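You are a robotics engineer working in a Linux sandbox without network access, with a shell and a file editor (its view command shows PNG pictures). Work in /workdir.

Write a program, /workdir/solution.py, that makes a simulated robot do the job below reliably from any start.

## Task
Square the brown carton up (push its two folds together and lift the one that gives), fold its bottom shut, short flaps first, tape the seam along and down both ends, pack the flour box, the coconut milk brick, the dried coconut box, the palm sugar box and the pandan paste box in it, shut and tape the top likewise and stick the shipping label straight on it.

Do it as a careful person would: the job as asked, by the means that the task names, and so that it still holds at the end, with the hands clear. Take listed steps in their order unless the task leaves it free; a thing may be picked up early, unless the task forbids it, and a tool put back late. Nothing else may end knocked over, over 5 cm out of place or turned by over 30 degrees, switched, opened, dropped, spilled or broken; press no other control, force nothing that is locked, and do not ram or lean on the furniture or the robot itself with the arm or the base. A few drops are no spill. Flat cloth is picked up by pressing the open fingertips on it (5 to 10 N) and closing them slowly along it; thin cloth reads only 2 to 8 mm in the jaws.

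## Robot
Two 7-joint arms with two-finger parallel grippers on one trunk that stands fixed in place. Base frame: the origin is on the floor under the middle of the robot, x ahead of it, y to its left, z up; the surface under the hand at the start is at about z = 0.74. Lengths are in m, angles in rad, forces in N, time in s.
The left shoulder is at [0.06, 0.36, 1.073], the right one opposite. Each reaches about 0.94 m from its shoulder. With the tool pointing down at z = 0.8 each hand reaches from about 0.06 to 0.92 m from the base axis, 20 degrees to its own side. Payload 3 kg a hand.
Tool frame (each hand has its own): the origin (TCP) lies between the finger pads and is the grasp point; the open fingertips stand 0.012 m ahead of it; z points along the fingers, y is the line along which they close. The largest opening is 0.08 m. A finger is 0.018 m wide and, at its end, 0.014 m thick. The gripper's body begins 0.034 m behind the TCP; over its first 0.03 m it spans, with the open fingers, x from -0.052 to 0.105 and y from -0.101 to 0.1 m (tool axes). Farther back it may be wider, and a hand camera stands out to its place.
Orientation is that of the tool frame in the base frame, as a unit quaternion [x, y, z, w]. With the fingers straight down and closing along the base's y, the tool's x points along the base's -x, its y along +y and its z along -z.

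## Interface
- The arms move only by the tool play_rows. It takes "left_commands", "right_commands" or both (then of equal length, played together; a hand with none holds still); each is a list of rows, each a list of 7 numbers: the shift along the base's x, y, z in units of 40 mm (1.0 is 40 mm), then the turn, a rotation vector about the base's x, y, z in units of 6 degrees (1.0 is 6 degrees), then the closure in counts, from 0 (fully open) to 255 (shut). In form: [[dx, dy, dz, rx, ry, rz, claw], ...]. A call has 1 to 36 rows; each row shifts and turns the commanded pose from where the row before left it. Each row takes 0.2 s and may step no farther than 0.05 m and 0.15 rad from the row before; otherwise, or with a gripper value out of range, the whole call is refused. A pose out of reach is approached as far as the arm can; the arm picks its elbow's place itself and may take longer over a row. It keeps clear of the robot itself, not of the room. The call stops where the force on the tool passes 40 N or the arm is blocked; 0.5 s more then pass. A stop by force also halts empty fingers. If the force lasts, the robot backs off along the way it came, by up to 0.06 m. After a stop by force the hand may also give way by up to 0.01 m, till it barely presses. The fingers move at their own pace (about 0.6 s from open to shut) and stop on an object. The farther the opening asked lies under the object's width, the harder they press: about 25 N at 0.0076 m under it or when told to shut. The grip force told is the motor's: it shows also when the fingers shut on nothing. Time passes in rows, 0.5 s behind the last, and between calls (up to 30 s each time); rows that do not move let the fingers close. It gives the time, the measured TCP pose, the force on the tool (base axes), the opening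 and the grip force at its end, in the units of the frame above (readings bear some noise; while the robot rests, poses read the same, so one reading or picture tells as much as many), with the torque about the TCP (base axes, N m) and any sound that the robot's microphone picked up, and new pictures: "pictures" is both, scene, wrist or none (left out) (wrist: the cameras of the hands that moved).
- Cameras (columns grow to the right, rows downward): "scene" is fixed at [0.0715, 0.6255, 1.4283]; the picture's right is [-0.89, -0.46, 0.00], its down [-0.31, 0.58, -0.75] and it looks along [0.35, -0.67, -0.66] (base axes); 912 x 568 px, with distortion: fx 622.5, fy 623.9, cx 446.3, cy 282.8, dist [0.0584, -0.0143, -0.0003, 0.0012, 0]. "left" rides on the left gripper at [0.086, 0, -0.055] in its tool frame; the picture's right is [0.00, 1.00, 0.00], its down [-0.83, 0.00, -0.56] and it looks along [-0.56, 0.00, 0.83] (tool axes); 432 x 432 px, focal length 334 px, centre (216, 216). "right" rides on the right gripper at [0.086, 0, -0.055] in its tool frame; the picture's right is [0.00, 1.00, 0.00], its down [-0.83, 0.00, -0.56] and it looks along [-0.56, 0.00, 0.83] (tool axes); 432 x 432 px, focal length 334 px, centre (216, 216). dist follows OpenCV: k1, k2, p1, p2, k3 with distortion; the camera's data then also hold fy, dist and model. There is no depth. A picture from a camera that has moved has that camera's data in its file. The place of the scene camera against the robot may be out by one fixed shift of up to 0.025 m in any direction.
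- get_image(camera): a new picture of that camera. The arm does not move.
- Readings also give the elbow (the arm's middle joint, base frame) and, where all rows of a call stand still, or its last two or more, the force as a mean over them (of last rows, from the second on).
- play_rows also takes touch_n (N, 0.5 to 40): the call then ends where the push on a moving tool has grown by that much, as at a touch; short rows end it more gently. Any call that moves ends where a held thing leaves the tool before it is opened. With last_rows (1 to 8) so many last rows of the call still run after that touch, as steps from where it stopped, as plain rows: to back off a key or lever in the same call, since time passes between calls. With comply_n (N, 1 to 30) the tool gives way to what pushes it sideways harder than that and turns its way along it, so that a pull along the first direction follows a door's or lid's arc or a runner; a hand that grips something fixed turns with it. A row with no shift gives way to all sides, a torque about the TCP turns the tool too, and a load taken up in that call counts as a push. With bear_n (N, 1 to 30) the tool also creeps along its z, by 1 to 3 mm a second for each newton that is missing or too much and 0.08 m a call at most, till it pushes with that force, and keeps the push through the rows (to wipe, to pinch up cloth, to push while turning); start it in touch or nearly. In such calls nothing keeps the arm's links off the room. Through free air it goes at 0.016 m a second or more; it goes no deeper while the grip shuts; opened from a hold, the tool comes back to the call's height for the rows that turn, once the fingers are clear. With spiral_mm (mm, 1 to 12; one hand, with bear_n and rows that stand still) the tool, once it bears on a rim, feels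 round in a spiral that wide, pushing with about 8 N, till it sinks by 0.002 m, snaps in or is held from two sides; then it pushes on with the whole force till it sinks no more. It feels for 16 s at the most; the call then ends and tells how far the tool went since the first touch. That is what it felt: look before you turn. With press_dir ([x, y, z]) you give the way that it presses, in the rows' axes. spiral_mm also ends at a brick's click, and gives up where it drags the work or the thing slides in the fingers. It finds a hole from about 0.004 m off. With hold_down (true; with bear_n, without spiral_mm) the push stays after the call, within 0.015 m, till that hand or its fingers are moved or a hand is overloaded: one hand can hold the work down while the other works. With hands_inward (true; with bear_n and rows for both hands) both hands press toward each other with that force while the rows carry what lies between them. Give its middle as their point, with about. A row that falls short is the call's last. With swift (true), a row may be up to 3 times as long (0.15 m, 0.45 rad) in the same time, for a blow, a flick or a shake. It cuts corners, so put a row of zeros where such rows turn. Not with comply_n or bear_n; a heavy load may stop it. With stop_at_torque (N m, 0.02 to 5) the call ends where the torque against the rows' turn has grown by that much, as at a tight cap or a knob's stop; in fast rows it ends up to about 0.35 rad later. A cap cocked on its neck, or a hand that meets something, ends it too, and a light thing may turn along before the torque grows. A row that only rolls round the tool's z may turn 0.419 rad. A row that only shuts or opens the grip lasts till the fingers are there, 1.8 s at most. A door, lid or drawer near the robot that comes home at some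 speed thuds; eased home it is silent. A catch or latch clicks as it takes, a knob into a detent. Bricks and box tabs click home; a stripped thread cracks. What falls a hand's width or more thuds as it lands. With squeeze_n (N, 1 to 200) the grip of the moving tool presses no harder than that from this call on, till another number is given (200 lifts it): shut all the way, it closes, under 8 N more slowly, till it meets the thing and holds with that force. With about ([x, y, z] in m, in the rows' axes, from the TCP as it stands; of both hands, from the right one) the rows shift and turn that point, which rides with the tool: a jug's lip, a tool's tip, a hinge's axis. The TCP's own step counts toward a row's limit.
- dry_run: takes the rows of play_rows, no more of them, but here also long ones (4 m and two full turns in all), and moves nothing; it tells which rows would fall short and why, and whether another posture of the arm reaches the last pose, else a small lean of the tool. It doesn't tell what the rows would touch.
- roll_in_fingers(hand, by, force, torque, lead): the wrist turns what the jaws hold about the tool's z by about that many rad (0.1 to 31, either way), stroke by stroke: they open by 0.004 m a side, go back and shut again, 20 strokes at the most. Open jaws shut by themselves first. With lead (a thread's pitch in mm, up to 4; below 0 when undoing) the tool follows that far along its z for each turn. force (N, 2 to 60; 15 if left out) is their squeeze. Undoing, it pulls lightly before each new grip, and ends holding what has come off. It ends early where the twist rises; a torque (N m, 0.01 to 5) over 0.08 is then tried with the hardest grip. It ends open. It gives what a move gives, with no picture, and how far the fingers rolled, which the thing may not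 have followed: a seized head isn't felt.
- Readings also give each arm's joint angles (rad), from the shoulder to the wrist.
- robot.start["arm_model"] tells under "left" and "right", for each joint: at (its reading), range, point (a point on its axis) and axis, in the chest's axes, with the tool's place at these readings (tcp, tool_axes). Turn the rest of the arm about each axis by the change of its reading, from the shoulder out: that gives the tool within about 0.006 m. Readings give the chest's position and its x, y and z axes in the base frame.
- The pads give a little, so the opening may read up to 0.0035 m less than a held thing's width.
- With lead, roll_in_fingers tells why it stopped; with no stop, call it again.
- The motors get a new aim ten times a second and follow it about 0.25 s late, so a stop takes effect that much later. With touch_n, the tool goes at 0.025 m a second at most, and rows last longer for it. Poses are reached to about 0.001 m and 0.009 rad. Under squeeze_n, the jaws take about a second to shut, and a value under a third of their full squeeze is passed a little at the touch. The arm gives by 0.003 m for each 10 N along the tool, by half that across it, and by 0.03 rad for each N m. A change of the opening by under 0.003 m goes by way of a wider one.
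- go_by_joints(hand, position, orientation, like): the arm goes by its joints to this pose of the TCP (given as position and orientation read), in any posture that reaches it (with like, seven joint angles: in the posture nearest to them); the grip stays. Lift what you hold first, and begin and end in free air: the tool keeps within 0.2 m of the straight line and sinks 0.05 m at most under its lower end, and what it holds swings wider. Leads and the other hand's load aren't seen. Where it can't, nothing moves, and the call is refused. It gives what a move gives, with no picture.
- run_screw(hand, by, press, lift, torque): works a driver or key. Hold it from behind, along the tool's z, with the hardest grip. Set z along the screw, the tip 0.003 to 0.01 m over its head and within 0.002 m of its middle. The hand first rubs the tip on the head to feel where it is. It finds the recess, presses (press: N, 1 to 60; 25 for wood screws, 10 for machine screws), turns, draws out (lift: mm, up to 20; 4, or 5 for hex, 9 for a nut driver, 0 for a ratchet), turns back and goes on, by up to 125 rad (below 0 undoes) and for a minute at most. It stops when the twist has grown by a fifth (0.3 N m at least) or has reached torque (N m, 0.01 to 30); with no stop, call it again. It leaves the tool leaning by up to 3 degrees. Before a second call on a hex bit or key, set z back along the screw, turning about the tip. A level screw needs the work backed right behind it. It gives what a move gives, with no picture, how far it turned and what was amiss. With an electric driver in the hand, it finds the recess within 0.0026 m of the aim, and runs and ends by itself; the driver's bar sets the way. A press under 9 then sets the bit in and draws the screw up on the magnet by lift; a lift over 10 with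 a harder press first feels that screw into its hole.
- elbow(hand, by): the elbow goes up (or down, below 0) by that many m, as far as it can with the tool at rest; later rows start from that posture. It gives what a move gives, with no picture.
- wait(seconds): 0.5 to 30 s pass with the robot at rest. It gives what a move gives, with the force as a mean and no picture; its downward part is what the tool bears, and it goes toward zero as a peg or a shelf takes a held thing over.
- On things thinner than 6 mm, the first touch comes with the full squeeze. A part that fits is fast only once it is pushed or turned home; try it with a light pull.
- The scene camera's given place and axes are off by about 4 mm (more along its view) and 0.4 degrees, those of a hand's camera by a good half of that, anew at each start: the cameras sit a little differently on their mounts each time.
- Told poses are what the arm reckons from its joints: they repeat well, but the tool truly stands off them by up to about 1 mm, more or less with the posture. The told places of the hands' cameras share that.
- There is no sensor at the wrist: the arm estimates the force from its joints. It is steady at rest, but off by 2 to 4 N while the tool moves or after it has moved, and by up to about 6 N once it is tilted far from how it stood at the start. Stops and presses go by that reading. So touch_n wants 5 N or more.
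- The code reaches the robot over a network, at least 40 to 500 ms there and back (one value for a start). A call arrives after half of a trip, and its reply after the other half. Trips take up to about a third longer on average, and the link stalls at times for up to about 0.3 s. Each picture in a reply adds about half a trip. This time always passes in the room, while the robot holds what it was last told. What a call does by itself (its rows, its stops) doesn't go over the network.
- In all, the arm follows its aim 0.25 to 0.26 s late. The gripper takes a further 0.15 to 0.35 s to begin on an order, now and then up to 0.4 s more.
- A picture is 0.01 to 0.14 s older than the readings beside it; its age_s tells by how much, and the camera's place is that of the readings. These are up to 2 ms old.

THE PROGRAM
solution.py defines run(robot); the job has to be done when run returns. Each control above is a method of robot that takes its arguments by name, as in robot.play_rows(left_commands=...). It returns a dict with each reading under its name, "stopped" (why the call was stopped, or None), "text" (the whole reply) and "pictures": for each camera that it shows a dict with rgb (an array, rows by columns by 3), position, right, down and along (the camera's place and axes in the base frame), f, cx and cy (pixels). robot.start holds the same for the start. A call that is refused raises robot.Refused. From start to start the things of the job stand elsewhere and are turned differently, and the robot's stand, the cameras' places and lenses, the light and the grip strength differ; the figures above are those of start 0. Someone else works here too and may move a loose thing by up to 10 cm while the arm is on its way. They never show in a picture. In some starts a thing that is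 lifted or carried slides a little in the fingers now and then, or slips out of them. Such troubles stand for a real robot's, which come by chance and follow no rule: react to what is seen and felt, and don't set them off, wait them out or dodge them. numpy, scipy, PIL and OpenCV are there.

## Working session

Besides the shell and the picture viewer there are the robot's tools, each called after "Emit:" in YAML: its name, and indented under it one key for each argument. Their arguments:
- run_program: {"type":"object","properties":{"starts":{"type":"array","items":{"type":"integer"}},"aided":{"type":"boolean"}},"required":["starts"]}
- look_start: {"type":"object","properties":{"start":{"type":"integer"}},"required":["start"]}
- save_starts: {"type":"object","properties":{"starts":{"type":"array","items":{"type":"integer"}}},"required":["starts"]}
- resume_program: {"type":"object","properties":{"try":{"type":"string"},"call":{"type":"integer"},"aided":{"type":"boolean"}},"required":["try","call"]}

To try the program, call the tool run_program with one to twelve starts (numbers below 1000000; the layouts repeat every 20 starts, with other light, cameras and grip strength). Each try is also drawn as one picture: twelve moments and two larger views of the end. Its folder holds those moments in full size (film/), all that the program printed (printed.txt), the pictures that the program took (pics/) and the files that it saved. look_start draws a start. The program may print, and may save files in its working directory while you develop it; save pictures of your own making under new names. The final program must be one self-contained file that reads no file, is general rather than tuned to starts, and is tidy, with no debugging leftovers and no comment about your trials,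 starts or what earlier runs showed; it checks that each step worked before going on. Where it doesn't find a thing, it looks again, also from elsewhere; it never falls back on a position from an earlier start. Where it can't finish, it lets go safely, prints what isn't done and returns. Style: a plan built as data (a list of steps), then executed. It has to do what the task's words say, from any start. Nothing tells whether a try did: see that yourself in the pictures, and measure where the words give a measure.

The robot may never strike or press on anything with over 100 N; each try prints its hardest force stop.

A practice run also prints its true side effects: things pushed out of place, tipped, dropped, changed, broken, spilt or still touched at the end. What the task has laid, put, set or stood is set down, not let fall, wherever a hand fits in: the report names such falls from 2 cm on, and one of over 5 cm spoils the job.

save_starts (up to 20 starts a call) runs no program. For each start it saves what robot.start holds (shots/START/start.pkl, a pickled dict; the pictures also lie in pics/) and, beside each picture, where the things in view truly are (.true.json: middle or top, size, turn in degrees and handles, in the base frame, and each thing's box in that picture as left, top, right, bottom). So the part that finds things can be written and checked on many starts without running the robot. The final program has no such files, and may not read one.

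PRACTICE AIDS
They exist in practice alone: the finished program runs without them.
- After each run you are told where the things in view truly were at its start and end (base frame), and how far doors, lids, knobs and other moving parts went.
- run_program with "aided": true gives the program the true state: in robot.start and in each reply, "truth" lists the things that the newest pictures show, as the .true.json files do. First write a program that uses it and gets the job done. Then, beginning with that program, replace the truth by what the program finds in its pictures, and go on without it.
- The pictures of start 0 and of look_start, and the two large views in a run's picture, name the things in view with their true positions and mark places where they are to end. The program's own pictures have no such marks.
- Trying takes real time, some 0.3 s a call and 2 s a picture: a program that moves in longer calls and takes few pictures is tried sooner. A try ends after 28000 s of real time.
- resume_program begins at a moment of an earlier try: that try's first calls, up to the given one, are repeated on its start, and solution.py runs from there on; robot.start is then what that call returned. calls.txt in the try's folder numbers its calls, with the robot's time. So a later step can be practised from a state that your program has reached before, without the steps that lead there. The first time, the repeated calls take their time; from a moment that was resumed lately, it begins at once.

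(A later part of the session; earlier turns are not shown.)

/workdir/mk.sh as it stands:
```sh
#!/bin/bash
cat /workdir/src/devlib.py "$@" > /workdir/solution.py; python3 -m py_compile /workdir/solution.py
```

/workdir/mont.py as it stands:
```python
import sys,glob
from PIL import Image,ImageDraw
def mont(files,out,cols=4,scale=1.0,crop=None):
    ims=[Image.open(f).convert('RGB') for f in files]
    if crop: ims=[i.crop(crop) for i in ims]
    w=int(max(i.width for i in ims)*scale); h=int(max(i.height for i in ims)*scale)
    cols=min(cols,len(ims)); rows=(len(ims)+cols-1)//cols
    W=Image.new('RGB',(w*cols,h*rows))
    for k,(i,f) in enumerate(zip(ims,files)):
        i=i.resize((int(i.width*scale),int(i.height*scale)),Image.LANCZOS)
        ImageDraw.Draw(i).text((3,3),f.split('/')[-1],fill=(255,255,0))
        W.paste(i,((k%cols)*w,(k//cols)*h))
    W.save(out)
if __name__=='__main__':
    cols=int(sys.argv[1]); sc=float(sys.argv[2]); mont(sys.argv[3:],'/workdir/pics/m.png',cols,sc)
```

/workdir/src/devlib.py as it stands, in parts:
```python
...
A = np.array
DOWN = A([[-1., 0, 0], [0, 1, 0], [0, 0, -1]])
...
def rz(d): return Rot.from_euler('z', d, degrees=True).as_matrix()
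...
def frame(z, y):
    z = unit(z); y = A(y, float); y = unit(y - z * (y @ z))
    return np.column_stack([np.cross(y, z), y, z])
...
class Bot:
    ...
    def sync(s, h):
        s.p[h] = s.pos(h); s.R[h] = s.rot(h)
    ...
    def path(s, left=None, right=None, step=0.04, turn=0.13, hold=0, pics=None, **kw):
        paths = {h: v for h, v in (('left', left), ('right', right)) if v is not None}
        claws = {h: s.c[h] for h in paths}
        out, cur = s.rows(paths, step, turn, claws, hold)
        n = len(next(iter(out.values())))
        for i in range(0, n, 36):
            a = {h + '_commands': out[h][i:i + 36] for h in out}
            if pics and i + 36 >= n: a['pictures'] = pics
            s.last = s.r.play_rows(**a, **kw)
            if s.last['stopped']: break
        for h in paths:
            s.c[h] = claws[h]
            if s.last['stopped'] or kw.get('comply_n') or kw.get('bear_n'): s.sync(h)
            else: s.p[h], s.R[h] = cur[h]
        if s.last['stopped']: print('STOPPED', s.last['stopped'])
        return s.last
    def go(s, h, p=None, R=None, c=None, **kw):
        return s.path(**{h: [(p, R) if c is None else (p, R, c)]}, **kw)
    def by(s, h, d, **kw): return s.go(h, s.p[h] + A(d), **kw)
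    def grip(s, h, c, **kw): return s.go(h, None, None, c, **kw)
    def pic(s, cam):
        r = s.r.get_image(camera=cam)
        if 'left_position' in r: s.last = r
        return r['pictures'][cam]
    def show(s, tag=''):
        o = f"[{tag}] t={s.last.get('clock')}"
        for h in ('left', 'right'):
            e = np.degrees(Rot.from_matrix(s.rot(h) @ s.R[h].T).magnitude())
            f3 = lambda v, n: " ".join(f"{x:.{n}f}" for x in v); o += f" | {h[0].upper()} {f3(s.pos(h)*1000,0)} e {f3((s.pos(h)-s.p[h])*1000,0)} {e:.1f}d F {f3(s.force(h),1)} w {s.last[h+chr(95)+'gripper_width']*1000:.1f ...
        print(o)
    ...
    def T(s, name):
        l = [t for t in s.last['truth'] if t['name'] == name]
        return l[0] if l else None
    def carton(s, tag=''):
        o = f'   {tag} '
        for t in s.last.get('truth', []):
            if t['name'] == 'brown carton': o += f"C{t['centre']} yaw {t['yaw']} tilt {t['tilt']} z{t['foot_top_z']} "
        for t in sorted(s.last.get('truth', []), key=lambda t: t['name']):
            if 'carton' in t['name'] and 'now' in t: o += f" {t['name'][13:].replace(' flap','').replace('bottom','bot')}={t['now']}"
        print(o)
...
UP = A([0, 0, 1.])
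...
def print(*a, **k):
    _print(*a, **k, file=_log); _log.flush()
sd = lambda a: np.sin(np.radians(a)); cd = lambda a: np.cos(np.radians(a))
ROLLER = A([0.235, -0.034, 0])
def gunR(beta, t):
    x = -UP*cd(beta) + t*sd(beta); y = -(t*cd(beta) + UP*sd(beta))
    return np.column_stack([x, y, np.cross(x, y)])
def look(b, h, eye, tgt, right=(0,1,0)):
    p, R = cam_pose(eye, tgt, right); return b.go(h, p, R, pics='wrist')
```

View /workdir/pics/m.png

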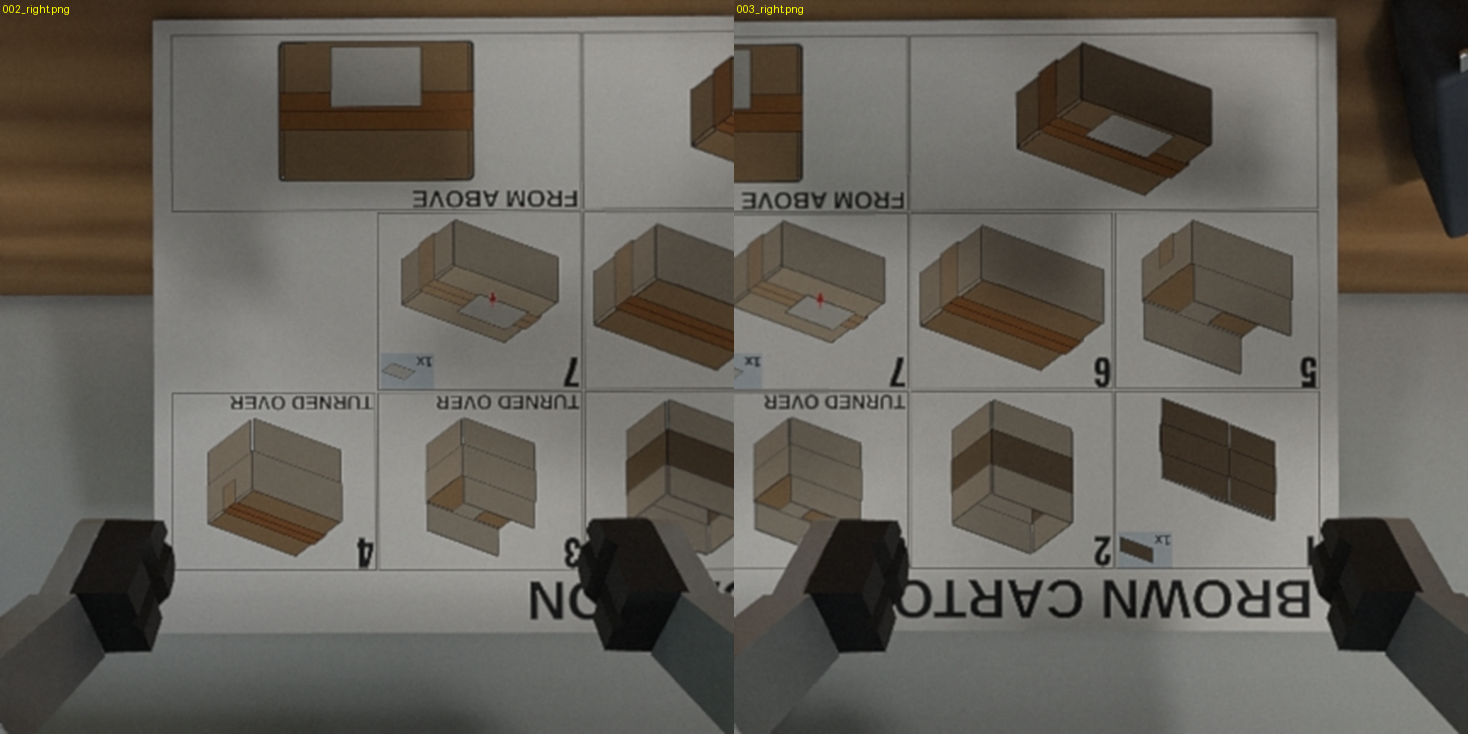

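```bash
cd /workdir; cat > exp/g3.py <<'E'
def run(robot):
    b = Bot(robot)
    g = b.T('red tape gun'); hp = A(g['handles'][0]); yaw = g['yaw']
    c = A(b.T('brown carton')['centre'])
    Rg = DOWN; pg = A([0.04,0,0])
    R = rz(yaw) @ Rg; p = hp + rz(yaw) @ pg
    b.go('right', p + [0,0,0.12], R); b.go('right', p, R, step=0.02)
    b.grip('right', 255); b.by('right', [0,0,0.25], step=0.03)
    t = A([-1.,0,0])
    def pose(q, phi):
        G = gunR(phi, t); return q - G @ ROLLER + G @ pg, G @ Rg
    q0 = A([c[0]+0.02, c[1]+0.035, 0.752+0.012])
    b.path(right=[pose(q0+UP*0.06, 0)], hold=3)
    look(b, 'left', [0.42,0.20,1.0], [0.42,-0.05,0.78], (-1,0,0))
    def trial(q, phi, pre, d=0.08):
        b.path(right=[pose(q+UP*0.05, phi), pose(q+UP*0.012, phi)], hold=3); b.show('near')
        b.by('right', [0,0,-0.04], step=0.002, touch_n=6)
        b.by('right', [0,0,-pre], step=0.002, hold=6); b.show('pre'); b.pic('left')
        b.by('right', t*d, step=0.01, hold=3); b.show('roll')
        b.by('right', UP*0.05, step=0.005, hold=3); b.show('up'); b.pic('left'); print([x['name'] for x in b.last['truth'] if 'tape' in x['name']])
    trial(q0, 5, 0.008)
    trial(q0, 30, 0.014)
    t = rz(-40) @ A([0,1.,0]) if False else A([0,1.,0])
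    look(b, 'left', [0.52,0.05,1.0], [0.45,-0.3,0.78], (-1,0,0))
    trial(A([c[0]+0.03, c[1]-0.29+0.04, 0.754+0.012]), 44, 0.012)
    b.pic('scene')
E
./mk.sh exp/g3.py
```

```text
(no output)
```

Emit:
run_program:
  starts: [4]
  aided: true

```text
start 4: the program crashed; ended at 0 s after 0 calls; force stops 0; side effects: none; picture: runs/015_start4/film.png
truly, at the start (base frame, m): brown carton middle [0.518, -0.103, 0.742], turned -90.0 degrees; flour box middle [0.556, 0.106, 0.76], turned 20.0 degrees; brown carton inside top [0.473, -0.103, 0.828], turned -90.0 degrees; coconut milk brick middle [0.492, 0.274, 0.758], turned -14.0 degrees; dried coconut box middle [0.75, 0.028, 0.759], turned -112.0 degrees; palm sugar box middle [0.741, -0.165, 0.757], turned 2.0 degrees; pandan paste box middle [0.663, 0.21, 0.757], turned -151.0 degrees; shipping label middle [0.79, 0.185, 0.815], turned -59.0 degrees; wooden pusher middle [0.603, 0.325, 0.781], turned -90.0 degrees; brown carton back top flap middle [0.612, -0.273, 0.752], turned to 0.0 degrees (shut 90.0, open 0.0); brown carton front top flap middle [0.612, -0.103, 0.742], turned to 0.0 degrees (shut 90.0, open 0.0); brown carton back wall middle [0.518, -0.273, 0.752], turned to 178.0 degrees (shut 90.0, open 0.0); brown carton left top flap middle [0.608, -0.068, 0.749], turned to 0.0 degrees (shut 90.0, open 0.0); crank handle middle [0.49, 0.376, 0.753], turned 0.0 degrees; carton leaflet middle [0.932, -0.185, 0.873], turned -90.0 degrees; brown carton left wall middle [0.518, -0.068, 0.749], turned to 2.0 degrees (shut 90.0, open 0.0)
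truly, at the end (base frame, m): brown carton middle [0.518, -0.103, 0.742], turned -90.0 degrees; flour box middle [0.556, 0.106, 0.76], turned 20.0 degrees; brown carton inside top [0.473, -0.103, 0.828], turned -90.0 degrees; coconut milk brick middle [0.492, 0.274, 0.758], turned -14.0 degrees; dried coconut box middle [0.75, 0.028, 0.759], turned -112.0 degrees; palm sugar box middle [0.741, -0.165, 0.757], turned 2.0 degrees; pandan paste box middle [0.663, 0.21, 0.757], turned -151.0 degrees; shipping label middle [0.79, 0.185, 0.815], turned -59.0 degrees; wooden pusher middle [0.603, 0.325, 0.781], turned -90.0 degrees; brown carton back top flap middle [0.612, -0.273, 0.752], turned to 0.0 degrees (shut 90.0, open 0.0); brown carton front top flap middle [0.612, -0.103, 0.742], turned to 0.0 degrees (shut 90.0, open 0.0); brown carton back wall middle [0.518, -0.273, 0.752], turned to 178.0 degrees (shut 90.0, open 0.0); brown carton left top flap middle [0.608, -0.068, 0.749], turned to 0.0 degrees (shut 90.0, open 0.0); crank handle middle [0.49, 0.376, 0.753], turned 0.0 degrees; carton leaflet middle [0.932, -0.185, 0.873], turned -90.0 degrees; brown carton left wall middle [0.518, -0.068, 0.749], turned to 2.0 degrees (shut 90.0, open 0.0)
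truly, parts that move: brown carton back top flap turns from 90 (shut) to 0 (open) degrees: 0 at the start, 0 to 0 on the way, 0 at the end; brown carton front top flap turns from 90 (shut) to 0 (open) degrees: 0 at the start, 0 to 0 on the way, 0 at the end; brown carton back wall turns from 90 (shut) to 0 (open) degrees: 178 at the start, 178 to 178 on the way, 178 at the end; brown carton left top flap turns from 90 (shut) to 0 (open) degrees: 0 at the start, 0 to 0 on the way, 0 at the end; brown carton left wall turns from 90 (shut) to 0 (open) degrees: 2 at the start, 2 to 2 on the way, 2 at the end
Traceback (most recent call last):
  File "solution.py", line 110, in run
    g = b.T('red tape gun'); hp = A(g['handles'][0]); yaw = g['yaw']
                                    ~^^^^^^^^^^^
TypeError: 'NoneType' object is not subscriptable
```

```bash
cd /workdir; ./lg 260 | sed 's/| L [^|]*//'; python3 mont.py 3 0.9 $(ls runs/015*/pics/*left.png | tail -7 | sed 5d)
```

```text
  File "<frozen runpy>", line 203, in _run_module_as_main
  File "<frozen runpy>", line 88, in _run_code
  File "solution.py", line 110, in run
    g = b.T('red tape gun'); hp = A(g['handles'][0]); yaw = g['yaw']
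                                    ~^^^^^^^^^^^
TypeError: 'NoneType' object is not subscriptable
```

View /workdir/pics/m.png

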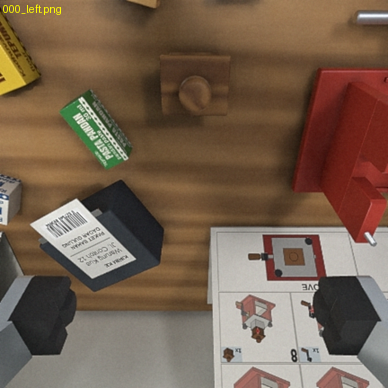

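```bash
cd /workdir; cat >> src/devlib.py <<'E'
def get_gun(b, pg, Rg):
    g = b.T('red tape gun')
    if g is None:
        b.go('right', [0.5,-0.42,1.1], DOWN, pics='wrist'); g = b.T('red tape gun')
    hp = A(g['handles'][0]); G = rz(g['yaw'])
    R = G @ Rg; p = hp + G @ pg
    b.go('right', p + [0,0,0.12], R, 0); b.go('right', p, R, step=0.02)
    b.grip('right', 255); b.by('right', [0,0,0.25], step=0.03)
    return hp, G
E
python3 - <<'E'
s=open('/workdir/exp/g3.py').read()
a=s.index("    g = b.T"); e=s.index("    t = A([-1.")
s=s[:a]+"    c = A(b.T('brown carton')['centre']); Rg = DOWN; pg = A([0.04,0,0]); get_gun(b, pg, Rg)\n"+s[e:]
s=s.replace("[0.42,0.20,1.0], [0.42,-0.05,0.78]","[0.5,0.15,1.0], [0.5,-0.1,0.78]").replace("[0.52,0.05,1.0], [0.45,-0.3,0.78]","[0.6,0.0,1.0], [0.55,-0.35,0.78]")
open('/workdir/exp/g3.py','w').write(s)
E
./mk.sh exp/g3.py
```

```text
(no output)
```

Emit:
run_program:
  starts: [4]
  aided: true

```text
start 4: the program ran to its end; ended at 76 s after 30 calls; force stops 0; side effects: kit gun is still touched; picture: runs/016_start4/film.png
truly, at the start (base frame, m): brown carton middle [0.518, -0.103, 0.742], turned -90.0 degrees; flour box middle [0.556, 0.106, 0.76], turned 20.0 degrees; brown carton inside top [0.473, -0.103, 0.828], turned -90.0 degrees; coconut milk brick middle [0.492, 0.274, 0.758], turned -14.0 degrees; dried coconut box middle [0.75, 0.028, 0.759], turned -112.0 degrees; palm sugar box middle [0.741, -0.165, 0.757], turned 2.0 degrees; pandan paste box middle [0.663, 0.21, 0.757], turned -151.0 degrees; shipping label middle [0.79, 0.185, 0.815], turned -59.0 degrees; wooden pusher middle [0.603, 0.325, 0.781], turned -90.0 degrees; brown carton back top flap middle [0.612, -0.273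, 0.752], turned to 0.0 degrees (shut 90.0, open 0.0); brown carton front top flap middle [0.612, -0.103, 0.742], turned to 0.0 degrees (shut 90.0, open 0.0); brown carton back wall middle [0.518, -0.273, 0.752], turned to 178.0 degrees (shut 90.0, open 0.0); brown carton left top flap middle [0.608, -0.068, 0.749], turned to 0.0 degrees (shut 90.0, open 0.0); crank handle middle [0.49, 0.376, 0.753], turned 0.0 degrees; carton leaflet middle [0.932, -0.185, 0.873], turned -90.0 degrees; brown carton left wall middle [0.518, -0.068, 0.749], turned to 2.0 degrees (shut 90.0, open 0.0)
truly, at the end (base frame, m): brown carton middle [0.518, -0.103, 0.742], turned -90.0 degrees; flour box middle [0.556, 0.106, 0.76], turned 20.0 degrees; coconut milk brick middle [0.492, 0.274, 0.758], turned -14.0 degrees; dried coconut box middle [0.75, 0.028, 0.759], turned -112.0 degrees; palm sugar box middle [0.741, -0.165, 0.757], turned 2.0 degrees; pandan paste box middle [0.663, 0.21, 0.757], turned -151.0 degrees; shipping label middle [0.79, 0.185, 0.815], turned -59.0 degrees; red tape gun middle [0.547, -0.413, 0.87], turned 91.0 degrees; brown carton left top flap middle [0.608, -0.068, 0.749], turned to 0.0 degrees (shut 90.0, open 0.0); brown carton front top flap middle [0.612, -0.103, 0.742], turned to 0.0 degrees (shut 90.0, open 0.0); brown carton left wall middle [0.518, -0.068, 0.749], turned to 2.0 degrees (shut 90.0, open 0.0); brown carton back wall middle [0.518, -0.273, 0.752], turned to 178.0 degrees (shut 90.0, open 0.0); brown carton left bottom flap middle [0.428, -0.068, 0.748], turned to 0.3 degrees (shut 90.0, open 0.0); brown carton back top flap middle [0.612, -0.273, 0.751], turned to 0.2 degrees (shut 90.0, open 0.0); brown carton front bottom flap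 middle [0.424, -0.103, 0.742], turned to -0.0 degrees (shut 90.0, open 0.0); brown carton back bottom flap middle [0.424, -0.273, 0.752], turned to 0.0 degrees (shut 90.0, open 0.0)
truly, parts that move: brown carton back top flap turns from 90 (shut) to 0 (open) degrees: 0 at the start, 0 to 0.2 on the way, 0.2 at the end; brown carton front top flap turns from 90 (shut) to 0 (open) degrees: 0 at the start, 0 to 0.1 on the way, 0 at the end; brown carton back wall turns from 90 (shut) to 0 (open) degrees: 178 at the start, 178 to 178 on the way, 178 at the end; brown carton left top flap turns from 90 (shut) to 0 (open) degrees: 0 at the start, 0 to 0 on the way, 0 at the end; brown carton left wall turns from 90 (shut) to 0 (open) degrees: 2 at the start, 2 to 2 on the way, 2 at the end; brown carton back bottom flap turns from 90 (shut) to 0 (open) degrees: 0 at the start, 0 to 0 on the way, 0 at the end; brown carton left bottom flap turns from 90 (shut) to 0 (open) degrees: 0 at the start, 0 to 0.3 on the way, 0.3 at the end; brown carton front bottom flap turns from 90 (shut) to 0 (open) degrees: 0 at the start, 0 to 0 on the way, -0 at the end
```

```bash
cd /workdir; ./lg 260 | sed 's/| L [^|]*//'; python3 mont.py 3 0.9 $(ls runs/016*/pics/*left.png | tail -7 | sed 5d)
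```

```text
[near] t=23.2 | R 588 -68 967 e -0 -0 0 0.3d F -1.7 -5.6 -5.5 w 21.9
STOPPED stopped in row 10 (right hand): the force on the tool changed by as much as was asked
[pre] t=29.1 | R 590 -68 953 e 1 0 7 0.8d F 1.5 -5.0 12.8 w 22.1
[roll] t=32.9 | R 510 -67 950 e 1 1 4 1.1d F 2.1 -4.2 7.8 w 22.5
[up] t=36.4 | R 509 -68 996 e 0 0 -0 0.2d F 1.0 -4.8 -6.1 w 21.9
['red tape gun']
[near] t=39.6 | R 664 -68 928 e -1 0 -0 0.1d F 0.5 -4.3 -4.3 w 21.9
STOPPED stopped in row 11 (right hand): the force on the tool changed by as much as was asked
[pre] t=46.3 | R 665 -68 899 e 0 1 2 0.6d F -0.5 -5.5 4.0 w 23.2
[roll] t=50.2 | R 584 -68 898 e -0 1 1 0.4d F -0.1 -3.4 1.0 w 23.5
[up] t=53.7 | R 584 -68 947 e -0 1 -1 1.3d F -0.7 -4.7 -6.2 w 21.9
['red tape gun']
[near] t=61.1 | R 548 -513 894 e 0 -0 -0 1.1d F -3.4 -3.1 -6.9 w 22.1
STOPPED stopped in row 10 (right hand): the force on the tool changed by as much as was asked
[pre] t=67.4 | R 552 -515 878 e 3 -2 10 0.5d F -1.0 -5.1 23.4 w 22.3
[roll] t=71.2 | R 552 -436 879 e 3 -3 11 1.3d F -3.0 -7.6 26.8 w 22.3
[up] t=74.8 | R 548 -433 918 e -0 -1 -0 1.3d F -2.7 -1.6 -6.3 w 21.9
['red tape gun']
```

View /workdir/pics/m.png

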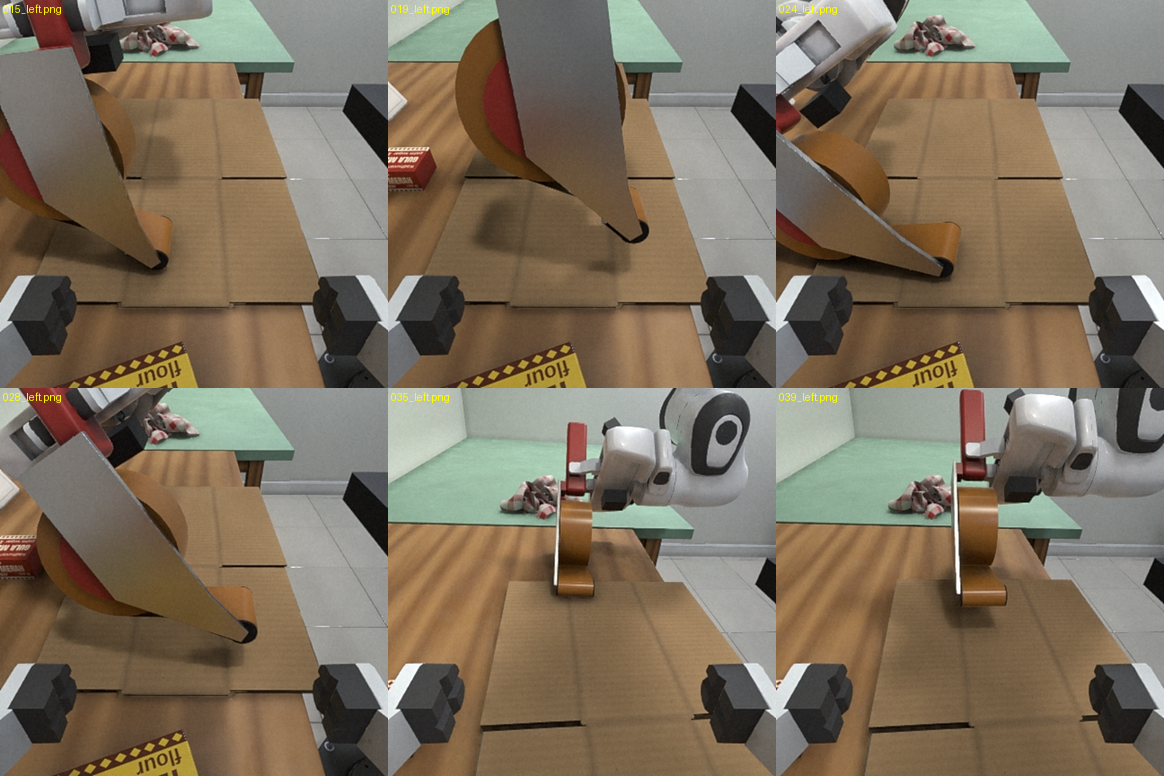

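```bash
cd /workdir
python3 - <<'E'
s=open('/workdir/src/devlib.py').read()
s=s.replace("""        for h in paths:
            s.c[h] = claws[h]
""","""        if s.last['stopped']:
            for h in ('left', 'right'): s.sync(h)
        for h in paths:
            s.c[h] = claws[h]
""")
open('/workdir/src/devlib.py','w').write(s)
E
cat > exp/b1.py <<'E'
def run(robot):
    b = Bot(robot)
    t = b.T('brown carton'); c = A(t['centre']); c[2] = 0.74; yaw = t['yaw']
    u = rz(yaw) @ A([1,0,0]); v = np.cross(UP, u)
    P = lambda s, z, w=0: c + u*s + UP*z + v*w
    zl = u*sd(8) - UP*cd(8)
    RL = frame(zl, v); RR = frame(zl, v)
    pL = P(-0.12-0.013, 0.003) - zl*0.012
    pR = P(0.29+0.009+0.006, 0.005) - zl*0.012
    b.path(left=[(pL+UP*0.12, RL, 110)], right=[(pR+UP*0.12, RR, 110)])
    b.path(left=[(pL+UP*0.01, RL)], right=[(pR+UP*0.01, RR)], step=0.03)
    b.path(left=[(pL, RL)], right=[(pR, RR)], step=0.004, hold=1)
    b.by('right', -u*0.03, step=0.002, touch_n=7)
    p0 = b.p['right'].copy()
    b.by('right', -u*0.005, step=0.002)
    b.by('right', UP*0.012, step=0.003)
    b.by('right', -u*0.012, step=0.002, hold=2)
    K = A([0.009, 0, 0.006]); k0 = p0 + RR @ K
    KL = A([-0.009, 0, 0.012]); l0 = pL + RL @ KL
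    S = 0.085
    sh = lambda a: np.interp(a, [30, 90], [0, S])
    def pose(a, s, off=0.003):
        t = np.interp(a, [10, 60, 120], [-8, -5, 0])
        R = frame(-u*sd(t) - UP*cd(t), v)
        k = k0 - u*off + u*(s + 0.17*(cd(a)-cd(2))) + UP*(0.17*(sd(a)-sd(2)))
        return k - R @ K, R
    def lpose(a, s):
        t = np.interp(a, [10, 50], [8, 20]); R = frame(u*sd(t) - UP*cd(t), v)
        back = max(0, 0.028 - 0.064*cd(a)/sd(a))
        return l0 + UP*0.018*(sd(t)-sd(8)) + u*(s-back) - R @ KL, R
    aa = np.arange(13, 107, 3)
    b.path(right=[pose(a, sh(a)) for a in aa], left=[lpose(a, sh(a)) for a in aa], hold=3, pics='scene'); b.show('106'); b.carton()
    b.last = robot.wait(seconds=20)
    aa = np.arange(103, 38, -3)
    b.path(right=[pose(a, S) for a in aa], left=[lpose(max(a, 60), S) for a in aa], hold=3, pics='scene'); b.show('rest'); b.carton()
    a0 = b.T('brown carton left wall')['now']; print('expected', P(S, 0))
    W = 0.034
    def vee(a, out=0, lift=0):
        bis = u*cd(a/2) + UP*sd(a/2)
        k = P(S + 0.12 + 0.17*cd(a), 0.0035 + 0.17*sd(a)) + bis*0.0035/sd(a/2)
        R = frame(-bis, np.cross(v, bis))
        if R[:, 0] @ v > 0: R = R @ rz(180)
        return k - bis*(W/2*cd(a/2)/sd(a/2) - 0.010 - out) + UP*lift, R
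    cl = int(255*(1-W/0.08))
    b.by('right', u*0.03 + UP*0.05)
    b.go('right', *vee(a0, 0.07), cl, pics='both'); b.show('vee'); b.carton()
    b.go('right', *vee(a0, 0.0), step=0.01, hold=2, pics='both'); b.show('in'); b.carton()
    for a1 in (75, 90, 108):
        aa = np.linspace(a0, a1, 7)[1:]; a0 = a1
        b.path(right=[vee(a, 0, 0.001) for a in aa], left=[lpose(max(a, 60), S) for a in aa], hold=3, pics='scene'); b.show(a1); b.carton()
    b.path(right=[vee(a) for a in (110, 112)], left=[lpose(a, S-0.003) for a in (110, 112)], hold=3, pics='scene'); b.show(112); b.carton()
    b.go('left', b.p['left'] - u*0.02 + UP*0.03, step=0.01, hold=2, pics='scene'); b.show('free'); b.carton()
    b.by('left', -u*0.15 + UP*0.2)
    a0 = 112
    for T in (0.5, 10, 20, 30, 30):
        b.path(right=[vee(a) for a in np.linspace(a0, 133, 10)[1:]], hold=3, pics='scene'); b.show(133); b.carton()
        b.last = robot.wait(seconds=T)
        b.path(right=[vee(a) for a in np.linspace(133, 100, 10)[1:]], hold=3, pics='scene'); b.show(100); b.carton()
        a0 = 100
        if T > 15:
            b.path(right=[vee(a, 0, 0.002) for a in np.linspace(100, 70, 10)[1:]], hold=3, pics='scene'); b.show('rest'); b.carton()
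            b.path(right=[vee(a, 0, 0.0) for a in np.linspace(70, 100, 10)[1:]], hold=3, pics='scene'); b.show('100'); b.carton()
E
./mk.sh exp/b1.py
```

```text
(no output)
```

Emit:
run_program:
  starts: [3]
  aided: true

```text
start 3: the program ran to its end; ended at 206 s after 40 calls; force stops 0; side effects: kit carton back is still touched; picture: runs/017_start3/film.png
truly, at the start (base frame, m): brown carton middle [0.433, -0.05, 0.742], turned -90.0 degrees; flour box middle [0.314, 0.239, 0.76], turned -96.0 degrees; brown carton inside top [0.388, -0.05, 0.828], turned -90.0 degrees; coconut milk brick middle [0.622, 0.135, 0.758], turned 12.0 degrees; dried coconut box middle [0.621, -0.005, 0.759], turned -92.0 degrees; palm sugar box middle [0.613, -0.292, 0.757], turned 107.0 degrees; pandan paste box middle [0.458, 0.262, 0.757], turned -138.0 degrees; shipping label middle [0.553, 0.24, 0.815], turned -90.0 degrees; carton leaflet middle [0.782, -0.135, 0.873], turned -90.0 degrees; brown carton back top flap middle [0.527, -0.22, 0.752], turned to 0.0 degrees (shut 90.0, open 0.0); label feeder middle [0.579, 0.24, 0.777], turned -90.0 degrees; brown carton back wall middle [0.433, -0.22, 0.752], turned to 178.0 degrees (shut 90.0, open 0.0); brown carton front top flap middle [0.527, -0.05, 0.742], turned to 0.0 degrees (shut 90.0, open 0.0); wooden pusher middle [0.453, 0.375, 0.781], turned -90.0 degrees; brown carton left top flap middle [0.523, -0.015, 0.749], turned to 0.0 degrees (shut 90.0, open 0.0); red tape gun middle [0.462, -0.476, 0.769], turned 10.0 degrees
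truly, at the end (base frame, m): brown carton middle [0.435, -0.138, 0.742], turned -90.0 degrees; flour box middle [0.314, 0.239, 0.76], turned -96.0 degrees; brown carton inside top [0.39, -0.138, 0.828], turned -90.0 degrees; coconut milk brick middle [0.622, 0.135, 0.758], turned 12.0 degrees; dried coconut box middle [0.621, -0.005, 0.759], turned -92.0 degrees; palm sugar box middle [0.613, -0.292, 0.757], turned 107.0 degrees; pandan paste box middle [0.458, 0.262, 0.757], turned -138.0 degrees; shipping label middle [0.553, 0.24, 0.815], turned -90.0 degrees; brown carton right wall middle [0.435, -0.241, 0.827], turned to 103.2 degrees (shut 90.0, open 0.0); brown carton right bottom flap middle [0.345, -0.241, 0.827], turned to 0.0 degrees (shut 90.0, open 0.0); brown carton right top flap middle [0.525, -0.24, 0.827], turned to 0.0 degrees (shut 90.0, open 0.0); brown carton back wall middle [0.435, -0.099, 0.911], turned to 76.8 degrees (shut 90.0, open 0.0); brown carton back bottom flap middle [0.341, -0.1, 0.911], turned to 0.0 degrees (shut 90.0, open 0.0); brown carton back top flap middle [0.528, -0.099, 0.911], turned to 0.0 degrees (shut 90.0, open 0.0); brown carton front bottom flap middle [0.341, -0.139, 0.742], turned to 0.1 degrees (shut 90.0, open 0.0); brown carton front top flap middle [0.529, -0.138, 0.742], turned to 0.1 degrees (shut 90.0, open 0.0)
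truly, parts that move: brown carton back top flap turns from 90 (shut) to 0 (open) degrees: 0 at the start, 0 to 0 on the way, 0 at the end; brown carton back wall turns from 90 (shut) to 0 (open) degrees: 178 at the start, 45.5 to 178 on the way, 76.8 at the end; brown carton front top flap turns from 90 (shut) to 0 (open) degrees: 0 at the start, 0 to 0.2 on the way, 0.1 at the end; brown carton left top flap turns from 90 (shut) to 0 (open) degrees: 0 at the start, 0 to 0 on the way, 0 at the end; brown carton left wall turns from 90 (shut) to 0 (open) degrees: 2 at the start, 2 to 111.4 on the way, 103.2 at the end; brown carton left bottom flap turns from 90 (shut) to 0 (open) degrees: 0 at the start, 0 to 0 on the way, 0 at the end; brown carton back bottom flap turns from 90 (shut) to 0 (open) degrees: 0 at the start, 0 to 0 on the way, 0 at the end; brown carton front bottom flap turns from 90 (shut) to 0 (open) degrees: 0 at the start, 0 to 0.1 on the way, 0.1 at the end
```

```bash
cd /workdir; ./lg 260 | sed -E 's/ (back|front|left|right) (top|bot)=[-0-9.]+//g; s/ w [0-9.]+//g'
```

```text
STOPPED stopped in row 9 (right hand): the force on the tool changed by as much as was asked
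[106] t=20.5 | L 433 48 755 e 0 0 -1 0.3d F 0.9 2.6 -0.7 | R 433 -208 914 e 1 0 -0 0.2d F 1.2 -3.2 -0.2
    C[0.433, -0.134, 0.744] yaw -90.0 tilt 1 z[0.74, 0.747]  back wall=68.7 left wall=111.3 right wall=111.3
[rest] t=46.6 | L 433 1 756 e 0 -0 -1 0.3d F 0.2 -0.4 -0.3 | R 432 -384 861 e 0 0 -0 0.3d F 1.0 1.4 -1.6
    C[0.433, -0.135, 0.742] yaw -90.0 tilt 0 z[0.74, 0.743]  back wall=125.5 left wall=54.5
expected [ 0.433 -0.135  0.74 ]
[vee] t=51.2 | L 433 1 755 e 0 -0 -1 0.3d F 0.0 0.4 -0.7 | R 433 -402 906 e 0 1 -1 0.2d F -0.3 1.7 1.0
    C[0.433, -0.135, 0.742] yaw -90.0 tilt 0 z[0.74, 0.743]  left wall=54.5 right wall=54.5
[in] t=53.6 | L 433 2 756 e 0 0 -0 0.3d F 0.1 1.6 0.2 | R 434 -340 875 e 1 -0 0 0.5d F 0.1 -2.4 2.7
    C[0.433, -0.132, 0.742] yaw -90.0 tilt 0 z[0.74, 0.743]  back wall=125.9 left wall=54.1 right wall=54.1
[75] t=56.2 | L 433 13 757 e -0 0 0 0.2d F 0.1 1.7 0.2 | R 434 -294 904 e 0 -1 -1 0.3d F 1.6 -1.4 2.5
    C[0.433, -0.122, 0.745] yaw -90.0 tilt 2 z[0.74, 0.751]  back wall=113.0 left wall=67.0 right wall=67.0
STOPPED stopped in row 4 (right hand): the held thing left the tool
[90] t=57.4 | L 433 19 756 e 0 0 0 0.0d F -0.7 0.3 -0.1 | R 434 -282 908 e 0 0 0 0.0d F 1.9 2.1 0.6
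    C[0.433, -0.119, 0.742] yaw -90.0 tilt 0 z[0.74, 0.744]  back wall=105.3 left wall=74.7 right wall=74.7
[108] t=59.8 | L 433 52 755 e -0 1 -1 0.4d F -0.7 4.3 -3.3 | R 434 -204 912 e 1 -1 4 0.0d F 0.4 0.5 15.1
    C[0.433, -0.12, 0.742] yaw -90.0 tilt 0 z[0.74, 0.744]  back wall=78.0 left wall=102.0 right wall=102.0
[112] t=61.4 | L 433 58 755 e -0 -0 -1 0.3d F -0.3 1.2 -2.6 | R 433 -192 909 e 0 1 6 0.3d F -0.3 4.4 20.9
    C[0.433, -0.12, 0.742] yaw -90.0 tilt 0 z[0.74, 0.744]  back wall=73.7 left wall=106.3 right wall=106.3
[free] t=63.2 | L 432 78 786 e -1 -1 -0 0.3d F 0.3 -1.2 0.3 | R 433 -192 909 e 0 1 6 0.5d F 0.1 6.6 20.5
    C[0.433, -0.12, 0.742] yaw -90.0 tilt 0 z[0.74, 0.743]  back wall=73.4 left wall=106.6 right wall=106.6
[133] t=68.3 | L 432 228 986 e -0 -1 0 0.2d F -0.7 -0.6 -1.3 | R 433 -142 874 e 0 -0 0 0.3d F 0.9 1.9 0.6
    C[0.433, -0.137, 0.742] yaw -90.0 tilt 0 z[0.74, 0.743]  back wall=46.0 right wall=134.0
[100] t=72.3 | L 432 227 986 e -0 -1 0 0.2d F -0.2 -0.7 -0.3 | R 433 -226 912 e -0 -0 1 0.3d F 0.3 3.1 2.8
    C[0.433, -0.137, 0.742] yaw -90.0 tilt 0 z[0.74, 0.743]  back wall=78.0 left wall=102.0 right wall=102.0
[133] t=75.3 | L 432 227 986 e -0 -1 0 0.2d F -0.2 -0.8 0.7 | R 433 -142 873 e -0 -0 -0 0.3d F 1.8 0.5 -0.1
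    C[0.433, -0.137, 0.742] yaw -90.0 tilt 0 z[0.74, 0.743]  back wall=45.7 right wall=134.3
[100] t=88.9 | L 432 227 986 e -0 -2 0 0.4d F -1.5 0.1 0.3 | R 433 -226 912 e -0 -0 1 0.4d F 2.2 2.9 3.6
    C[0.433, -0.138, 0.742] yaw -90.0 tilt 0 z[0.74, 0.743]  back wall=77.9 left wall=102.1 right wall=102.1
[133] t=91.9 | L 432 227 986 e -0 -1 0 0.2d F -1.8 0.1 0.1 | R 433 -142 873 e -0 -0 -1 0.4d F 1.8 0.3 -0.5
    C[0.434, -0.137, 0.742] yaw -90.0 tilt 0 z[0.74, 0.743]  back wall=45.5 right wall=134.5
[100] t=115.4 | L 432 227 986 e -1 -1 0 0.2d F 0.4 0.5 0.7 | R 432 -226 912 e -1 -0 0 0.5d F 2.1 2.3 4.1
    C[0.434, -0.138, 0.742] yaw -90.0 tilt 0 z[0.74, 0.743]  back wall=77.8 left wall=102.2 right wall=102.2
[rest] t=118.4 | L 432 227 986 e -0 -1 0 0.2d F 0.2 0.2 -0.2 | R 432 -309 903 e -1 -2 2 0.3d F -0.2 -1.2 13.1
    C[0.434, -0.138, 0.742] yaw -90.0 tilt 0 z[0.74, 0.744]  back wall=105.3 right wall=74.7
[100] t=121.4 | L 433 227 986 e -0 -1 0 0.2d F 1.6 -0.1 -0.6 | R 433 -226 911 e -0 -0 -0 0.5d F 0.8 2.2 4.1
    C[0.434, -0.138, 0.742] yaw -90.0 tilt 0 z[0.74, 0.744]  back wall=76.9 left wall=103.1 right wall=103.1
[133] t=124.4 | L 433 227 986 e -0 -1 0 0.2d F 1.1 -0.5 -0.7 | R 432 -142 874 e -1 0 -0 0.2d F 2.0 0.3 1.1
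    C[0.434, -0.137, 0.742] yaw -90.0 tilt 0 z[0.74, 0.743]  back wall=45.7 right wall=134.3
[100] t=157.9 | L 433 227 986 e -0 -2 0 0.2d F -0.8 0.9 0.4 | R 433 -226 912 e -0 -1 1 0.4d F 1.8 2.5 2.0
    C[0.434, -0.138, 0.742] yaw -90.0 tilt 0 z[0.74, 0.743]  back wall=77.9 left wall=102.1 right wall=102.1
[rest] t=160.9 | L 432 227 986 e -0 -1 0 0.2d F -1.2 -0.2 0.0 | R 433 -308 903 e -0 -2 2 0.6d F -0.9 -1.8 11.8
    C[0.434, -0.138, 0.742] yaw -90.0 tilt 0 z[0.74, 0.744]  back wall=105.6 right wall=74.4
[100] t=163.9 | L 433 227 986 e -0 -1 0 0.2d F -0.3 0.0 0.8 | R 432 -225 911 e -1 0 0 0.3d F 0.8 2.0 3.7
    C[0.435, -0.138, 0.742] yaw -90.0 tilt 0 z[0.74, 0.743]  back wall=77.1 left wall=102.9 right wall=102.9
[133] t=166.9 | L 433 227 986 e -0 -1 0 0.2d F -0.4 -0.1 0.2 | R 432 -142 873 e -1 -0 -0 0.2d F 0.9 1.5 -0.4
    C[0.435, -0.137, 0.742] yaw -90.0 tilt 0 z[0.74, 0.743]  back wall=45.6 right wall=134.4
[100] t=200.5 | L 433 227 986 e -0 -1 0 0.2d F -0.4 -0.7 -0.1 | R 433 -226 911 e -0 -1 0 0.3d F 0.1 2.7 4.4
    C[0.435, -0.138, 0.742] yaw -90.0 tilt 0 z[0.74, 0.743]  back wall=77.8 left wall=102.2 right wall=102.2
[rest] t=203.4 | L 432 227 986 e -0 -1 0 0.4d F -0.3 -0.3 -0.1 | R 433 -309 903 e -0 -3 2 0.6d F 0.1 -1.1 13.3
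    C[0.435, -0.138, 0.742] yaw -90.0 tilt 0 z[0.74, 0.743]  back wall=105.3 right wall=74.7
[100] t=206.4 | L 433 227 986 e -0 -1 0 0.2d F 0.6 -0.4 -1.2 | R 433 -226 911 e -0 -0 0 0.1d F 2.6 1.9 1.8
    C[0.435, -0.138, 0.742] yaw -90.0 tilt 0 z[0.74, 0.744]  back wall=76.8 left wall=103.2 right wall=103.2
```

```bash
cd /workdir; sed -n 19,26p runs/017_start3/calls.txt; cat > exp/b2.py <<'E'
def run(robot):
    b = Bot(robot)
    c = A([0.434,-0.137,0.74]); u = A([0,-1.,0]); v = np.cross(UP, u); S = 0
    P = lambda s, z, w=0: c + u*s + UP*z + v*w
    W = 0.034
    def vee(a, out=0, lift=0):
        bis = u*cd(a/2) + UP*sd(a/2)
        k = P(S + 0.12 + 0.17*cd(a), 0.0035 + 0.17*sd(a)) + bis*0.0035/sd(a/2)
        R = frame(-bis, np.cross(v, bis))
        if R[:, 0] @ v > 0: R = R @ rz(180)
        return k - bis*(W/2*cd(a/2)/sd(a/2) - 0.012 - out) + UP*lift, R
    for T in (0.5, 10, 20, 30, 60, 60):
        for k in range(int(T//30)): robot.wait(seconds=30)
        if T % 30: robot.wait(seconds=T % 30)
        b.path(right=[vee(a, 0, np.interp(a, [85, 105], [0.012, 0])) for a in np.linspace(133, 70, 20)[1:]] + [vee(70, 0.04)], hold=3, pics='scene'); print(T); b.carton()
        a0 = b.T('brown carton right wall')['now']; c[:2] = b.T('brown carton')['centre'][:2]
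        b.path(right=[vee(a0, 0.04), vee(a0, 0.003)], step=0.01)
        b.path(right=[vee(a, 0, 0) for a in np.linspace(a0, 133, 16)], hold=1, pics='scene'); b.show(133); b.carton()
        c[:2] = b.T('brown carton')['centre'][:2]
E
./mk.sh exp/b2.py
```

```text
19 65.3 s play_rows
20 68.3 s play_rows
21 69.4 s wait
22 72.3 s play_rows
23 75.3 s play_rows
24 85.9 s wait
25 88.9 s play_rows
26 91.9 s play_rows
```

Emit:
resume_program:
  try: "runs/017_start3"
  call: 20
  aided: true

```text
start 3: the program ran to its end; ended at 323 s after 26 calls; force stops 0; side effects: kit carton back is still touched; picture: runs/018_start3/film.png
truly, at the start (base frame, m): brown carton middle [0.433, -0.05, 0.742], turned -90.0 degrees; flour box middle [0.314, 0.239, 0.76], turned -96.0 degrees; brown carton inside top [0.388, -0.05, 0.828], turned -90.0 degrees; coconut milk brick middle [0.622, 0.135, 0.758], turned 12.0 degrees; dried coconut box middle [0.621, -0.005, 0.759], turned -92.0 degrees; palm sugar box middle [0.613, -0.292, 0.757], turned 107.0 degrees; pandan paste box middle [0.458, 0.262, 0.757], turned -138.0 degrees; shipping label middle [0.553, 0.24, 0.815], turned -90.0 degrees; carton leaflet middle [0.782, -0.135, 0.873], turned -90.0 degrees; brown carton back top flap middle [0.527, -0.22, 0.752], turned to 0.0 degrees (shut 90.0, open 0.0); label feeder middle [0.579, 0.24, 0.777], turned -90.0 degrees; brown carton back wall middle [0.433, -0.22, 0.752], turned to 178.0 degrees (shut 90.0, open 0.0); brown carton front top flap middle [0.527, -0.05, 0.742], turned to 0.0 degrees (shut 90.0, open 0.0); wooden pusher middle [0.453, 0.375, 0.781], turned -90.0 degrees; brown carton left top flap middle [0.523, -0.015, 0.749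], turned to 0.0 degrees (shut 90.0, open 0.0); red tape gun middle [0.462, -0.476, 0.769], turned 10.0 degrees
truly, at the end (base frame, m): brown carton middle [0.437, -0.148, 0.742], turned -90.0 degrees; flour box middle [0.314, 0.239, 0.76], turned -96.0 degrees; brown carton inside top [0.393, -0.148, 0.828], turned -90.0 degrees; coconut milk brick middle [0.622, 0.135, 0.758], turned 12.0 degrees; dried coconut box middle [0.621, -0.005, 0.759], turned -92.0 degrees; palm sugar box middle [0.613, -0.292, 0.757], turned 107.0 degrees; pandan paste box middle [0.458, 0.262, 0.757], turned -138.0 degrees; shipping label middle [0.553, 0.24, 0.815], turned -90.0 degrees; brown carton right wall middle [0.437, -0.211, 0.807], turned to 133.1 degrees (shut 90.0, open 0.0); brown carton back wall middle [0.437, -0.032, 0.869], turned to 46.9 degrees (shut 90.0, open 0.0); brown carton right bottom flap middle [0.347, -0.211, 0.807], turned to 0.0 degrees (shut 90.0, open 0.0); brown carton right top flap middle [0.527, -0.211, 0.807], turned to 0.0 degrees (shut 90.0, open 0.0); brown carton back bottom flap middle [0.344, -0.031, 0.869], turned to 0.0 degrees (shut 90.0, open 0.0); brown carton back top flap middle [0.531, -0.032, 0.869], turned to 0.0 degrees (shut 90.0, open 0.0); brown carton front bottom flap middle [0.343, -0.148, 0.742], turned to 0.1 degrees (shut 90.0, open 0.0); brown carton front top flap middle [0.531, -0.148, 0.742], turned to 0.1 degrees (shut 90.0, open 0.0)
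truly, parts that move: brown carton back top flap turns from 90 (shut) to 0 (open) degrees: 0 at the start, 0 to 0 on the way, 0 at the end; brown carton back wall turns from 90 (shut) to 0 (open) degrees: 178 at the start, 46 to 178 on the way, 46.9 at the end; brown carton front top flap turns from 90 (shut) to 0 (open) degrees: 0 at the start, 0 to 0.1 on the way, 0.1 at the end; brown carton left top flap turns from 90 (shut) to 0 (open) degrees: 0 at the start, 0 to 0 on the way, 0 at the end; brown carton left wall turns from 90 (shut) to 0 (open) degrees: 2 at the start, 2 to 111.4 on the way, 106.7 at the end; brown carton left bottom flap turns from 90 (shut) to 0 (open) degrees: 0 at the start, 0 to 0 on the way, 0 at the end; brown carton back bottom flap turns from 90 (shut) to 0 (open) degrees: 0 at the start, 0 to 0 on the way, 0 at the end; brown carton front bottom flap turns from 90 (shut) to 0 (open) degrees: 0 at the start, 0 to 0.1 on the way, 0.1 at the end
```

```bash
cd /workdir; ./lg 260 | sed -E 's/ (back|front|left|right) (top|bot)=[-0-9.]+//g; s/ w [0-9.]+//g; s/\| L [^|]*//'
```

```text
0.5
    C[0.434, -0.139, 0.742] yaw -90.0 tilt 0 z[0.74, 0.743]  back wall=100.0 right wall=80.0
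[133] t=80.5 | R 434 -146 876 e -0 0 -0 0.3d F 1.0 0.4 0.7
    C[0.434, -0.139, 0.742] yaw -90.0 tilt 0 z[0.74, 0.743]  back wall=46.7 right wall=133.3
10
    C[0.435, -0.14, 0.742] yaw -90.0 tilt 0 z[0.74, 0.743]  back wall=90.6 right wall=89.4
[133] t=102.8 | R 435 -148 876 e 0 -1 0 0.3d F 2.2 0.6 0.6
    C[0.435, -0.141, 0.742] yaw -90.0 tilt 0 z[0.74, 0.744]  back wall=46.7 right wall=133.3
20
    C[0.436, -0.143, 0.742] yaw -90.0 tilt 0 z[0.74, 0.743]  back wall=90.2 right wall=89.8
[133] t=135.1 | R 436 -151 875 e 0 -0 -0 0.2d F 1.2 0.4 0.4
    C[0.436, -0.144, 0.742] yaw -90.0 tilt 0 z[0.74, 0.743]  back wall=46.6 right wall=133.4
30
    C[0.437, -0.145, 0.742] yaw -90.0 tilt 0 z[0.74, 0.743]  back wall=90.2 right wall=89.8
[133] t=177.4 | R 438 -152 875 e 1 0 -0 0.1d F 0.8 -0.1 0.4
    C[0.437, -0.145, 0.742] yaw -90.0 tilt 0 z[0.74, 0.743]  back wall=46.7 right wall=133.3
60
    C[0.437, -0.147, 0.742] yaw -90.0 tilt 0 z[0.74, 0.743]  back wall=90.2 right wall=89.8
[133] t=250.3 | R 438 -154 876 e 1 0 -0 0.2d F 1.0 2.1 0.5
    C[0.437, -0.147, 0.742] yaw -90.0 tilt 0 z[0.74, 0.743]  back wall=46.8 right wall=133.2
60
    C[0.437, -0.148, 0.742] yaw -90.0 tilt 0 z[0.74, 0.743]  back wall=90.2 right wall=89.8
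[133] t=323.1 | R 438 -156 876 e 1 -0 0 0.3d F 0.8 1.0 1.9
    C[0.437, -0.148, 0.742] yaw -90.0 tilt 0 z[0.74, 0.743]  back wall=46.9 right wall=133.1
```

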